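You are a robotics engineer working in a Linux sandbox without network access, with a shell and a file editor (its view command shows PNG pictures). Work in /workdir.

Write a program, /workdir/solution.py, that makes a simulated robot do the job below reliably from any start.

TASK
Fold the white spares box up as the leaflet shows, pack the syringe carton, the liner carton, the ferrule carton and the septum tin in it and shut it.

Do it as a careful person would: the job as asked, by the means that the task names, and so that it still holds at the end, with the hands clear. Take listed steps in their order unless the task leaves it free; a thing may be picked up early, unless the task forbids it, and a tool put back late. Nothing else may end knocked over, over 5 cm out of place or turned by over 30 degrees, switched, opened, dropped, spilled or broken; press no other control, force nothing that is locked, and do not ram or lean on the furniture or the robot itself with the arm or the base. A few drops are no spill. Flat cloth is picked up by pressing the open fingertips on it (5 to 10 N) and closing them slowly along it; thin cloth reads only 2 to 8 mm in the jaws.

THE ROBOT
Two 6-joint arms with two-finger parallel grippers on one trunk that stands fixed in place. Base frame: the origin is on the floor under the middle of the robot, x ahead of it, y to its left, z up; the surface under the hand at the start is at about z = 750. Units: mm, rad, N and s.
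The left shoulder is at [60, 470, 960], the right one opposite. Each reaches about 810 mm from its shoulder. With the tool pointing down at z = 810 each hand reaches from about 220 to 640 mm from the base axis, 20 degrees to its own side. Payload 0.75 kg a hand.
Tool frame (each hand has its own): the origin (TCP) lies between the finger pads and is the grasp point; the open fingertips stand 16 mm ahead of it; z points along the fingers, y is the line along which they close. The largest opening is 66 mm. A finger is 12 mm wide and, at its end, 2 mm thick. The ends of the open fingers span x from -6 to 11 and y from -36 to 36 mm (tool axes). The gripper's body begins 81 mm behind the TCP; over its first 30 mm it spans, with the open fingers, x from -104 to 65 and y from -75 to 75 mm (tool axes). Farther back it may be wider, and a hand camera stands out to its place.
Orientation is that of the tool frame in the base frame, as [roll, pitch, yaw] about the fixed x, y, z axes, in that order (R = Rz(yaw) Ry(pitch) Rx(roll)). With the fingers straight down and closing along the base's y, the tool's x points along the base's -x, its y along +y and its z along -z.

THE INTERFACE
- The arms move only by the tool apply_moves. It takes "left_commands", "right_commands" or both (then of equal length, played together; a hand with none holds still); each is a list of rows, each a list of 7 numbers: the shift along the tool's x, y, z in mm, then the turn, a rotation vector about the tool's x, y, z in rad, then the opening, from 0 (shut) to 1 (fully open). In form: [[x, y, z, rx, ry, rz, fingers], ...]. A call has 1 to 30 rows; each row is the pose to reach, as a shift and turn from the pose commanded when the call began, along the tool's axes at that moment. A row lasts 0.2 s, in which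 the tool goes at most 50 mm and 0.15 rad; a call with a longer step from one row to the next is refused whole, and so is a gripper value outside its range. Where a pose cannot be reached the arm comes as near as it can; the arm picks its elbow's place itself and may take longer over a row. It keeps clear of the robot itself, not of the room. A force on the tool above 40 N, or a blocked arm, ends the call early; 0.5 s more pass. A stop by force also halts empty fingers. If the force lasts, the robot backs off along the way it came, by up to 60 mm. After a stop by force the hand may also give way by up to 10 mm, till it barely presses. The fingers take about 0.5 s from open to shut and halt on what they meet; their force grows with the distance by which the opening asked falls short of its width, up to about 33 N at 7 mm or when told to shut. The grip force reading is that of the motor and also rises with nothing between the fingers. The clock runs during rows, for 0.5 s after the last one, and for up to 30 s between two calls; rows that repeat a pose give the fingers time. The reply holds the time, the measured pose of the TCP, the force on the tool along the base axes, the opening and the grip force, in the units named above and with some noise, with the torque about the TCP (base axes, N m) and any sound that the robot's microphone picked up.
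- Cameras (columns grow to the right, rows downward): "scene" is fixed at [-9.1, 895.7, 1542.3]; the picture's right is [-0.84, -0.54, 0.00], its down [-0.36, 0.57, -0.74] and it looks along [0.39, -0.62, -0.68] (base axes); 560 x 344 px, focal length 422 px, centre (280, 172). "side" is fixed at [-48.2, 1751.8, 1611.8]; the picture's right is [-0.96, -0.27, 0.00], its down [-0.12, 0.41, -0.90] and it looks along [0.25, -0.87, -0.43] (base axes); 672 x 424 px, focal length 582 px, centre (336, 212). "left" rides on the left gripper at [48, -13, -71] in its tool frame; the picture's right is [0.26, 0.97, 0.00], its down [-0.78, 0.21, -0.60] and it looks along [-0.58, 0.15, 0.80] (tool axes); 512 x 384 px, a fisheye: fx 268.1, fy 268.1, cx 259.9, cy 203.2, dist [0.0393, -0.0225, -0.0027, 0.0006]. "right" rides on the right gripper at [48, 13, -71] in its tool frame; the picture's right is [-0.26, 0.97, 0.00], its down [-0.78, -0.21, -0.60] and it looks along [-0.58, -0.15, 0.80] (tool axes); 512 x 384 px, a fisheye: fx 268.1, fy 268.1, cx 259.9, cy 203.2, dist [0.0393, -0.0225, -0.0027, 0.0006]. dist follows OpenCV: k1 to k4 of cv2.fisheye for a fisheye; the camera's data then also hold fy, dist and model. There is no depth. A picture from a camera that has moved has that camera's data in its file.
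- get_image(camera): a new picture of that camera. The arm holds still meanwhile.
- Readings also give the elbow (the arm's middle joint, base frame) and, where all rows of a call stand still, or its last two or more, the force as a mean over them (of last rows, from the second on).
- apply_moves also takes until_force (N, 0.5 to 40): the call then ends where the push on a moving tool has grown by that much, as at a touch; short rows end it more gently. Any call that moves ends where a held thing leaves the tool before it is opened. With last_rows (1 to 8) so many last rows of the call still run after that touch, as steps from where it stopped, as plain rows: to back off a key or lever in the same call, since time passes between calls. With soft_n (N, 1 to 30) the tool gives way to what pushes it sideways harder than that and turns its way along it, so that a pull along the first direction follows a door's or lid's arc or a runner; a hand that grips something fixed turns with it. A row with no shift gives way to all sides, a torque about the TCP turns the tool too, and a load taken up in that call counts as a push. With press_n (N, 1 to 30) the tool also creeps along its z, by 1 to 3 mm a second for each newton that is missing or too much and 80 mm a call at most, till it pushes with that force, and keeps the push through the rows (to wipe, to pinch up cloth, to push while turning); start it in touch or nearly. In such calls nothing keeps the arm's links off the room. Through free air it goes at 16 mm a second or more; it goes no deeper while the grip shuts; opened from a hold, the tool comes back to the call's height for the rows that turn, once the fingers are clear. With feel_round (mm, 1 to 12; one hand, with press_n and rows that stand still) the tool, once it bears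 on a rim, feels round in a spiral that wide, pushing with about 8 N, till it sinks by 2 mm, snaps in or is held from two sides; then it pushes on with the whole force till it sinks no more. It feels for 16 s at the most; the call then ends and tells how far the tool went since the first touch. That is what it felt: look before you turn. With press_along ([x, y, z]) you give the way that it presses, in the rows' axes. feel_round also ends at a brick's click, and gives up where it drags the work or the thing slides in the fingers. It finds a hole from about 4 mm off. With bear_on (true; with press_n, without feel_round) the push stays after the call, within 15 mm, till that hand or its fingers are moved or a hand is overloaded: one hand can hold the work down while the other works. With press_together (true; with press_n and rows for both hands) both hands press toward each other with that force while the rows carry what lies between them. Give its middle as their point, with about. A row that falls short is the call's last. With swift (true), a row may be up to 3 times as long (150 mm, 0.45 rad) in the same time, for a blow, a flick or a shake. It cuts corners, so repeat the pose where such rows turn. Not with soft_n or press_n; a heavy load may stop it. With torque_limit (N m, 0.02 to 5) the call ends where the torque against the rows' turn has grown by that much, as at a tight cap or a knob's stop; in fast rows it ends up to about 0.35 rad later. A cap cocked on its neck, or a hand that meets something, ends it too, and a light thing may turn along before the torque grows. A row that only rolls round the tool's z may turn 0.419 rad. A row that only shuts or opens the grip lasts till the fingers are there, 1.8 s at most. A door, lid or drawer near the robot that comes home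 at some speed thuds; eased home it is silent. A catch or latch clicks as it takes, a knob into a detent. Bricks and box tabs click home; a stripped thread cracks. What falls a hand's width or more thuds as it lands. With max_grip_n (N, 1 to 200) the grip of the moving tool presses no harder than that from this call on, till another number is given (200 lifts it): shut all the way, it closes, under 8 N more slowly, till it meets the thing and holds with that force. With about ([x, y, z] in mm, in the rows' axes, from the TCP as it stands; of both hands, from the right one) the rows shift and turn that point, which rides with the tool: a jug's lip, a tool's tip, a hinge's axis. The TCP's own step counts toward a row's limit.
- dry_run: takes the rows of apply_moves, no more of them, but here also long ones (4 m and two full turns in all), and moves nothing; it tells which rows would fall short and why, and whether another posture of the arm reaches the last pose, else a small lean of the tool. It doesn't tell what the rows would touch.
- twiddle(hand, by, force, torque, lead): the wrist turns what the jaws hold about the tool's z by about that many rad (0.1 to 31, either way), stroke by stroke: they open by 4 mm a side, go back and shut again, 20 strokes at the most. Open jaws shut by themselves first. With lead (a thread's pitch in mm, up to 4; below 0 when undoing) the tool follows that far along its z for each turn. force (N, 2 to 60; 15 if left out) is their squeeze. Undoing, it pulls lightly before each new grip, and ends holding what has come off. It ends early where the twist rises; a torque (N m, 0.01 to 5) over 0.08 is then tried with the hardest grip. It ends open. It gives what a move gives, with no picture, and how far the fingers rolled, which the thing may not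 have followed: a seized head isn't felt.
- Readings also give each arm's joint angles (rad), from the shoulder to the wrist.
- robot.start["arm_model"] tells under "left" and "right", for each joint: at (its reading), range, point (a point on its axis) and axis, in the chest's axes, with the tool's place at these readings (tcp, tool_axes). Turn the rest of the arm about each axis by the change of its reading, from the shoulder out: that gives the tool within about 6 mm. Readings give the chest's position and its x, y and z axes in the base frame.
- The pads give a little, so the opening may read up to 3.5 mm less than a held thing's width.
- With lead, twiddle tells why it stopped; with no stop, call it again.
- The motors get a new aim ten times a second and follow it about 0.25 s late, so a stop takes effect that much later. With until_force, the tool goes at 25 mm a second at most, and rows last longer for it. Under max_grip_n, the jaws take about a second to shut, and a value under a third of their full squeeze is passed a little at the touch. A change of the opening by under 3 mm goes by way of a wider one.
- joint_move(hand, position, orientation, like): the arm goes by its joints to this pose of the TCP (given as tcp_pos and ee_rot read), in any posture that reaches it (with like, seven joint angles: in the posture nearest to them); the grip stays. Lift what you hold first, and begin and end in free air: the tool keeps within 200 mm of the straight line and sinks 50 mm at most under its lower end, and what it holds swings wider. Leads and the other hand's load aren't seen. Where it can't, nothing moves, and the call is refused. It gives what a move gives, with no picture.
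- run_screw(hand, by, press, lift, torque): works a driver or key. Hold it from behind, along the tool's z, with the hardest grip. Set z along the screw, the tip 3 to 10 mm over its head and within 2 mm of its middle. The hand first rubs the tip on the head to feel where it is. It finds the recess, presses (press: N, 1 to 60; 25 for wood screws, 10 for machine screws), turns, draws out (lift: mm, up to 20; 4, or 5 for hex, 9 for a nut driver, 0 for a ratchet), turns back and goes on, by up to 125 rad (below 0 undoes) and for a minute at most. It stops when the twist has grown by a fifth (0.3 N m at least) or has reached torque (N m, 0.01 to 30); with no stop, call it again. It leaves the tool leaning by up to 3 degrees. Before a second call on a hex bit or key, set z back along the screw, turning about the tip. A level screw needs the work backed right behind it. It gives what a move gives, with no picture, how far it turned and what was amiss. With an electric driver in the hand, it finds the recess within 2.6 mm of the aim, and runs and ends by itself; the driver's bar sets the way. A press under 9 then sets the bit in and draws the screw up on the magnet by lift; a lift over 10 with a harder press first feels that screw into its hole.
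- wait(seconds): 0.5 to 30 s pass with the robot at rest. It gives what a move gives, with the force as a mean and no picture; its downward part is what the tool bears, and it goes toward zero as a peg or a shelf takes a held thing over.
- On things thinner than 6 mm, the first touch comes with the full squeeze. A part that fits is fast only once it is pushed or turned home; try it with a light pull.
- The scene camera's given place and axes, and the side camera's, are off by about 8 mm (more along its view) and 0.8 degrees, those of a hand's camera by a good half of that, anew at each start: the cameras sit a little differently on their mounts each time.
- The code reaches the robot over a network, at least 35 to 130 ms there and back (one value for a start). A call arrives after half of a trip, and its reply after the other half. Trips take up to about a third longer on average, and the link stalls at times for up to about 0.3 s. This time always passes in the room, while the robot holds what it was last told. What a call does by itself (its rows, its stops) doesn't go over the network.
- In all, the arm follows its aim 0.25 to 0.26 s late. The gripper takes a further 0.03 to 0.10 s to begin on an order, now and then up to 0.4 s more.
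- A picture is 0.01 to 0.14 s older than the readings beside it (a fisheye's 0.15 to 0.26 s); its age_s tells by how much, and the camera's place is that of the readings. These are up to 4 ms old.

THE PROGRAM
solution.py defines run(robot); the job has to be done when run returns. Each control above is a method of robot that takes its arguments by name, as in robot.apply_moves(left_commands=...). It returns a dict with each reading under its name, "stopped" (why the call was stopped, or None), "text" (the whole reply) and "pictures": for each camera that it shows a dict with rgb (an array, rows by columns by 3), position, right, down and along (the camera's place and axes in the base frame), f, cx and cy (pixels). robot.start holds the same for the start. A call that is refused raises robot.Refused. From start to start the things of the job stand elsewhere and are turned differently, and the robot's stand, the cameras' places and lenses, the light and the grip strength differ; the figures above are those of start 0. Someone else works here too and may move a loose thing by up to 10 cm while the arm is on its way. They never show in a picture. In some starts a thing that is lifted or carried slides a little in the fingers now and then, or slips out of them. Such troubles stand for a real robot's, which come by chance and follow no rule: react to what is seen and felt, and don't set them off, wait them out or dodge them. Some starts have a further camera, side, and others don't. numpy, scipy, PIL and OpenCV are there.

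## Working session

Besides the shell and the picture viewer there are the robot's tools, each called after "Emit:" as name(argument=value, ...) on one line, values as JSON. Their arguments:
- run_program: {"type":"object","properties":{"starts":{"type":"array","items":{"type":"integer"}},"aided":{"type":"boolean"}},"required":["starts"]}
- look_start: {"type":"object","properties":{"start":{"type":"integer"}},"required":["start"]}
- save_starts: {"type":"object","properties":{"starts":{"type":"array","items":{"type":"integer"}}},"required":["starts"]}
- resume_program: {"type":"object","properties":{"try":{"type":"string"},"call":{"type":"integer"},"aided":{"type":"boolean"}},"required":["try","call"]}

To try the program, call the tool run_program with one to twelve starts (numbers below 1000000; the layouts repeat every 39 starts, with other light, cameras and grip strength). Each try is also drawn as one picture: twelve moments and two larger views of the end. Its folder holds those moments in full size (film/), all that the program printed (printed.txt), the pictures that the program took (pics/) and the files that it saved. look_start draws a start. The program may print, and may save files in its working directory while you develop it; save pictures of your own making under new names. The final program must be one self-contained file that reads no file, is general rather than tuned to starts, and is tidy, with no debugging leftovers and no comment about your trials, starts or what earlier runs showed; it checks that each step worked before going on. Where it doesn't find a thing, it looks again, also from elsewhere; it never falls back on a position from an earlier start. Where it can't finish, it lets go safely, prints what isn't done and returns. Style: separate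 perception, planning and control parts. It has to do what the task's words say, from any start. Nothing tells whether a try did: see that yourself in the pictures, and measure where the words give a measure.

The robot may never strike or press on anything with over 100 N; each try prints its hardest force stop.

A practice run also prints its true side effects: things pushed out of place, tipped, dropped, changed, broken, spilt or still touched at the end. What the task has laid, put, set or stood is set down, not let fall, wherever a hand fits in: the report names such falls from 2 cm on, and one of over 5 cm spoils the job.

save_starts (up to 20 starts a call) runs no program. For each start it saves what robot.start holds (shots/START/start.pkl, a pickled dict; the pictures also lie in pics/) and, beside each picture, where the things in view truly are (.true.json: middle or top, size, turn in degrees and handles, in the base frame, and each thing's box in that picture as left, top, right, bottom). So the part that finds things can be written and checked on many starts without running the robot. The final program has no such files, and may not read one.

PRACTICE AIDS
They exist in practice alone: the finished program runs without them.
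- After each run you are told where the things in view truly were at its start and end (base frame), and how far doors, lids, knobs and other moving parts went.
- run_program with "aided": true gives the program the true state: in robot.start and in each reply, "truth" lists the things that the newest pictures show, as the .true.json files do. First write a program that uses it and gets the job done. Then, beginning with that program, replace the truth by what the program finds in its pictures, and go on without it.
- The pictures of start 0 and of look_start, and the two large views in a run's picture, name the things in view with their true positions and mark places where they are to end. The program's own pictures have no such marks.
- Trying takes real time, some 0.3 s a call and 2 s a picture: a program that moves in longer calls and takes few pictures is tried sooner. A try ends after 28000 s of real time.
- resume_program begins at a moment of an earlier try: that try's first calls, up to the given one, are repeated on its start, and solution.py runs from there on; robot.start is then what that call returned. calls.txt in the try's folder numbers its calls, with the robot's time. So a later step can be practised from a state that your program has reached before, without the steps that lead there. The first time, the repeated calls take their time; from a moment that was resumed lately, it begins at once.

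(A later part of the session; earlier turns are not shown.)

```bash
cd /workdir && ls && cat mk && wc -l src/*.py exp/lib.py && cat src/e_arm.py src/f_plan.py
```

```text
__pycache__
an1.py
an10.py
an11.py
an12.py
an13.py
an14.py
an15.py
an2.py
an3.py
an4.py
an5.py
an6.py
an7.py
an8.py
an9.py
cal.pkl
dev.py
exp
fit0.py
geo.py
lay.py
mk
mock.py
ortho.py
pics
runs
shots
show
solution.py
src
start0
summ.py
t1.py
t2.py
v
#!/bin/bash
cd /workdir; cat src/[a-y]_*.py src/z_dev.py exp/lib.py exp/$1.py > solution.py; python3 -m py_compile solution.py && echo ok
  137 src/a_geom.py
   79 src/b_kin.py
   77 src/c_model.py
  392 src/d_see.py
  189 src/e_arm.py
   38 src/f_plan.py
   86 src/z_dev.py
  401 exp/lib.py
 1399 total


# =====================================================================================
# Control: true poses become rows, with the joints' lag and the wanted push allowed for
# =====================================================================================

class Trouble(Exception):
    """A step that cannot go on as planned."""


class Step:
    """A pose for the tool to pass, with the fingers' opening in mm (None: as before).
    Where it bears on something, it is to push down with that many newtons."""

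    def __init__(self, T, opening=None, push=0.0):
        self.T, self.opening, self.push = T, opening, push


class Arm:
    """One arm. Friction keeps each joint short of its command, by an amount that is learnt on the way."""

    GIVE = vec(0, 1 / 520e3, 1 / 450e3, 0, 0, 0)    # rad per N mm

    def __init__(self, start, side, chain, eye):
        self.side, self.chain, self.eye = side, chain, eye
        self.read(start)
        self.command = chain.forward(self.q)
        self.aim = Step(self.pose, FULL_OPENING)
        self.q_aim, self.way, self.learnt = self.q.copy(), np.zeros(6), np.zeros((2, 6))

    def read(self, reply):
        T = pose(Rotation.from_euler("xyz", reply[self.side + "_ee_rot"]).as_matrix(), reply[self.side + "_tcp_pos"])
        rough = np.array(reply[self.side + "_joint angles"])[Chain.USED]
        fine = self.chain.inverse(T, rough)
        self.q = fine if fine is not None and np.abs(fine - rough).max() < 0.02 else rough
        self.width = reply[self.side + "_grip_width"]
        self.squeeze = reply[self.side + "_gripper_force"]

    @property
    def pose(self):
        return self.eye.tool(self.q)

    def _shares(self):
        return np.array([1 + self.way, 1 - self.way]) / 2

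    def lag(self, q):
        """By how much (rad) each joint stays off its command, for the way in which it last moved."""
        weight = self.eye.loads(q)[0]
        usual = np.array([[-2.5, 4, -6, -3, 0, -3], [2.2, 6.5 * weight, 8, 3, 6, 3]]) / 1000
        return ((usual + self.learnt) * self._shares()).sum(0)

    def bend(self, q, step):
        """By how much (rad) the joints must be aimed beyond a step for the tool to push down there."""
        return -step.push * self.chain.jacobian(q, apply(step.T, TIP * Z))[2] * self.GIVE

    def learn(self, gain):
        self.learnt += gain * self._shares() * np.clip(self.q - self.q_aim, -0.015, 0.015)

    def posture(self, T):
        """The joints for a pose with the forearm and the wrist least rolled; None out of reach."""
        q = self.eye.joints(T, np.zeros(6))
        if q is not None and abs(q[3]) > np.pi / 2:
            q = self.eye.joints(T, q * (1, 1, 1, 0, -1, 1) - np.pi * np.sign(q[5]) * np.eye(6)[5])
        return None if q is None else wrap(q, 2 * np.pi)

    def ease(self, steps):
        """How far (rad) the joints keep from their limits along a path."""
        q, least = self.posture(steps[0].T), np.pi
        for step in steps:
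            q = None if q is None else self.eye.joints(step.T, q)
            least = min(least, self.chain.margin(q))
        return least

    def sample(self, steps, speed, turn):
        """Steps for single rows, at speed mm and turn degrees a second at the most."""
        rows, last = [], self.aim
        for step in steps:
            opening = last.opening if step.opening is None else step.opening
            move = to_six(inv(last.T) @ step.T)
            shift = np.linalg.norm(step.T[:3, 3] - last.T[:3, 3]) + 0.4 * abs(step.push - last.push)
            seconds = max(shift / speed, np.degrees(np.linalg.norm(move[3:])) / turn)
            n = max(1, int(np.ceil(seconds / 0.2 - 1e-6)))
            rows += [Step(blend(last.T, step.T, t), opening if opening == 0 else last.opening + t * (opening - last.opening),
                          last.push + t * (step.push - last.push)) for t in np.arange(1, n + 1) / n]
            last = rows[-1]
        return rows

    def commands(self, steps):
        """The poses to command and the openings, one for each step."""
        planned, q = [], self.q_aim
        for step in steps:
            q = self.eye.joints(step.T, q)
            if self.chain.margin(q) < 0.01:
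                raise Trouble(f"the {self.side} arm cannot reach {step.T[:3, 3].round()}")
            planned.append(q)
        out = []
        for step, q in zip(steps, planned):
            self.way = np.clip(self.way + (q - self.q_aim) / 0.0015, -1, 1)
            if step.push > 2:
                self.way[1] = 1
            out.append((self.chain.forward(q - self.lag(q) + self.bend(q, step)), step.opening))
            self.q_aim, self.aim = q, step
        return out


class Robot:
    """Both arms and their cameras."""

    def __init__(self, robot):
        self.robot = robot
        chains = {side: Chain(robot.start, side) for side in ("left", "right")}
        self.tracker = Tracker(chains)
        self.arms = {side: Arm(robot.start, side, chains[side], self.tracker.eyes[side]) for side in chains}
        self.left, self.right = self.arms["left"], self.arms["right"]
        self.reply = robot.start

    def _took(self, reply):
        self.reply = reply
        for arm in self.arms.values():
            arm.read(reply)

    def _play(self, plans, **options):
        """Sends each arm's commanded poses, in calls of at most 30 rows."""
        length = max(len(p) for p in plans.values())
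        plans = {arm: p + p[-1:] * (length - len(p)) for arm, p in plans.items()}
        rows = {arm: [] for arm in plans}
        for k in range(length):
            before = {arm: (p[k - 1] if k else (arm.command, p[0][1])) for arm, p in plans.items()}
            moves = [to_six(inv(before[arm][0]) @ p[k][0]) for arm, p in plans.items()]
            n = int(max(max(np.linalg.norm(m[:3]) / 46, np.linalg.norm(m[3:]) / 0.14) for m in moves)) + 1
            for arm, p in plans.items():
                rows[arm] += [(blend(before[arm][0], p[k][0], t), p[k][1]) for t in np.arange(1, n + 1) / n]
        total = len(next(iter(rows.values())))
        for part in np.array_split(np.arange(total), -(-total // 30)):
            call = {arm.side + "_commands": [[*map(float, to_six(inv(arm.command) @ r[k][0])),
                                              float(np.clip(r[k][1] / FULL_OPENING, 0, 1))] for k in part]
                    for arm, r in rows.items()}
            self._took(self.robot.apply_moves(**call, **options))
            for arm, r in rows.items():
                arm.command = r[part[-1]][0]
            if self.reply["stopped"]:
                for arm in rows:
                    arm.command, arm.q_aim, arm.aim = arm.chain.forward(arm.q), arm.q, Step(arm.pose, arm.aim.opening)
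                raise Trouble(self.reply["stopped"])
            for line in self.reply["text"].split("\n"):
                if "out of reach" in line:
                    raise Trouble(line)
        for arm in plans:
            arm.q_aim = arm.chain.inverse(arm.chain.forward(arm.q_aim), arm.q)

    def move(self, arm, steps, speed=150, turn=35, rest=0, **options):
        self.move_both({arm: steps}, speed, turn, rest, **options)

    def move_both(self, paths, speed=150, turn=35, rest=0, **options):
        plans = {}
        for arm, steps in paths.items():
            rows = arm.sample(steps, speed, turn)
            plans[arm] = arm.commands(rows + rows[-1:] * rest)
        self._play(plans, **options)

    def travel(self, arm, steps, speed=200, turn=38, rest=1, **options):
        """A move that ends in free air, where the joints' lag shows."""
        self.move(arm, steps, speed, turn, rest, **options)
        arm.learn(0.5)

    def swing(self, arm, step, **options):
        """Goes to a step through free air, along a straight line but with the wrist's joints turning evenly."""
        q0, q1 = arm.q_aim, arm.posture(step.T)
        if arm.chain.margin(q1) < 0.01:
            raise Trouble(f"the {arm.side} arm cannot reach {step.T[:3, 3].round()}")
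        n = int(np.abs(q1 - q0).max() / 0.12) + 1
        steps = []
        for t in np.arange(1, n + 1) / n:
            T = arm.eye.tool(q0 + t * (q1 - q0))
            T[2, 3] = max(T[2, 3], arm.aim.T[2, 3] + t * (step.T[2, 3] - arm.aim.T[2, 3]))
            steps.append(Step(T, step.opening))
        self.travel(arm, steps, **options)

    def jump(self, arm, T):
        """Goes to a pose by the joints, which also makes the commanded pose known."""
        q = arm.eye.joints(T, arm.q)
        arm.command = arm.chain.forward(q)
        self._took(self.robot.joint_move(hand=arm.side, position=arm.command[:3, 3].tolist(),
                                         orientation=Rotation.from_matrix(arm.command[:3, :3]).as_euler("xyz").tolist(),
                                         like=np.insert(q, 2, 0.0).tolist()))
        arm.q_aim, arm.aim = q, Step(T, arm.aim.opening)

    def picture(self, camera):
        return View(self.robot.get_image(camera=camera)["pictures"][camera])


# =====================================================================================
# Planning: the tool's paths for each manoeuvre
# =====================================================================================

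TIP_MIDDLE = 2.6    # the middle of the fingertips along the tool's x
INNER, MIDDLE, OUTER = -1, 0, 1


def tool_pose(point, along, closing, opening=0.0, finger=MIDDLE, flip=1):
    """The pose that has a fingertip at the point; the OUTER finger is the one on the closing axis' far side."""
    z = unit(along)
    y = flip * unit(np.asarray(closing, float) - z * (z @ closing))
    R = np.c_[np.cross(y, z), y, z]
    return pose(R, np.asarray(point, float) - R @ (TIP_MIDDLE, flip * finger * opening / 2, TIP))


class Crease:
    """Paths in the plane across a level crease: x leads out along the flat flap and z up, from the hinge's axis.
    A tool with a positive tilt leans over the panel that the flap hangs on."""

    def __init__(self, floor, name, flip=1, along=0.0):
        p = PANELS[name]
        across = np.cross(Z, p.outward)
        self.frame = floor @ pose(np.c_[p.outward, across, Z], p.hinge + along * across)
        self.length = p.length + (PANELS["inner"].length if name == "top" else 0)
        self.flip = flip

    @staticmethod
    def on_flap(angle, r, outside=0.0):
        return vec(r * cos(angle) + outside * sin(angle), 0, r * sin(angle) - outside * cos(angle))

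    def tool(self, point, tilt, opening=0.0, finger=MIDDLE):
        return self.frame @ tool_pose(point, (sin(tilt), 0, -cos(tilt)), (cos(tilt), 0, sin(tilt)), opening, finger, self.flip)

    def step(self, point, tilt, opening=0.0, finger=MIDDLE, push=0.0):
        return Step(self.tool(point, tilt, opening, finger), opening, push)
```

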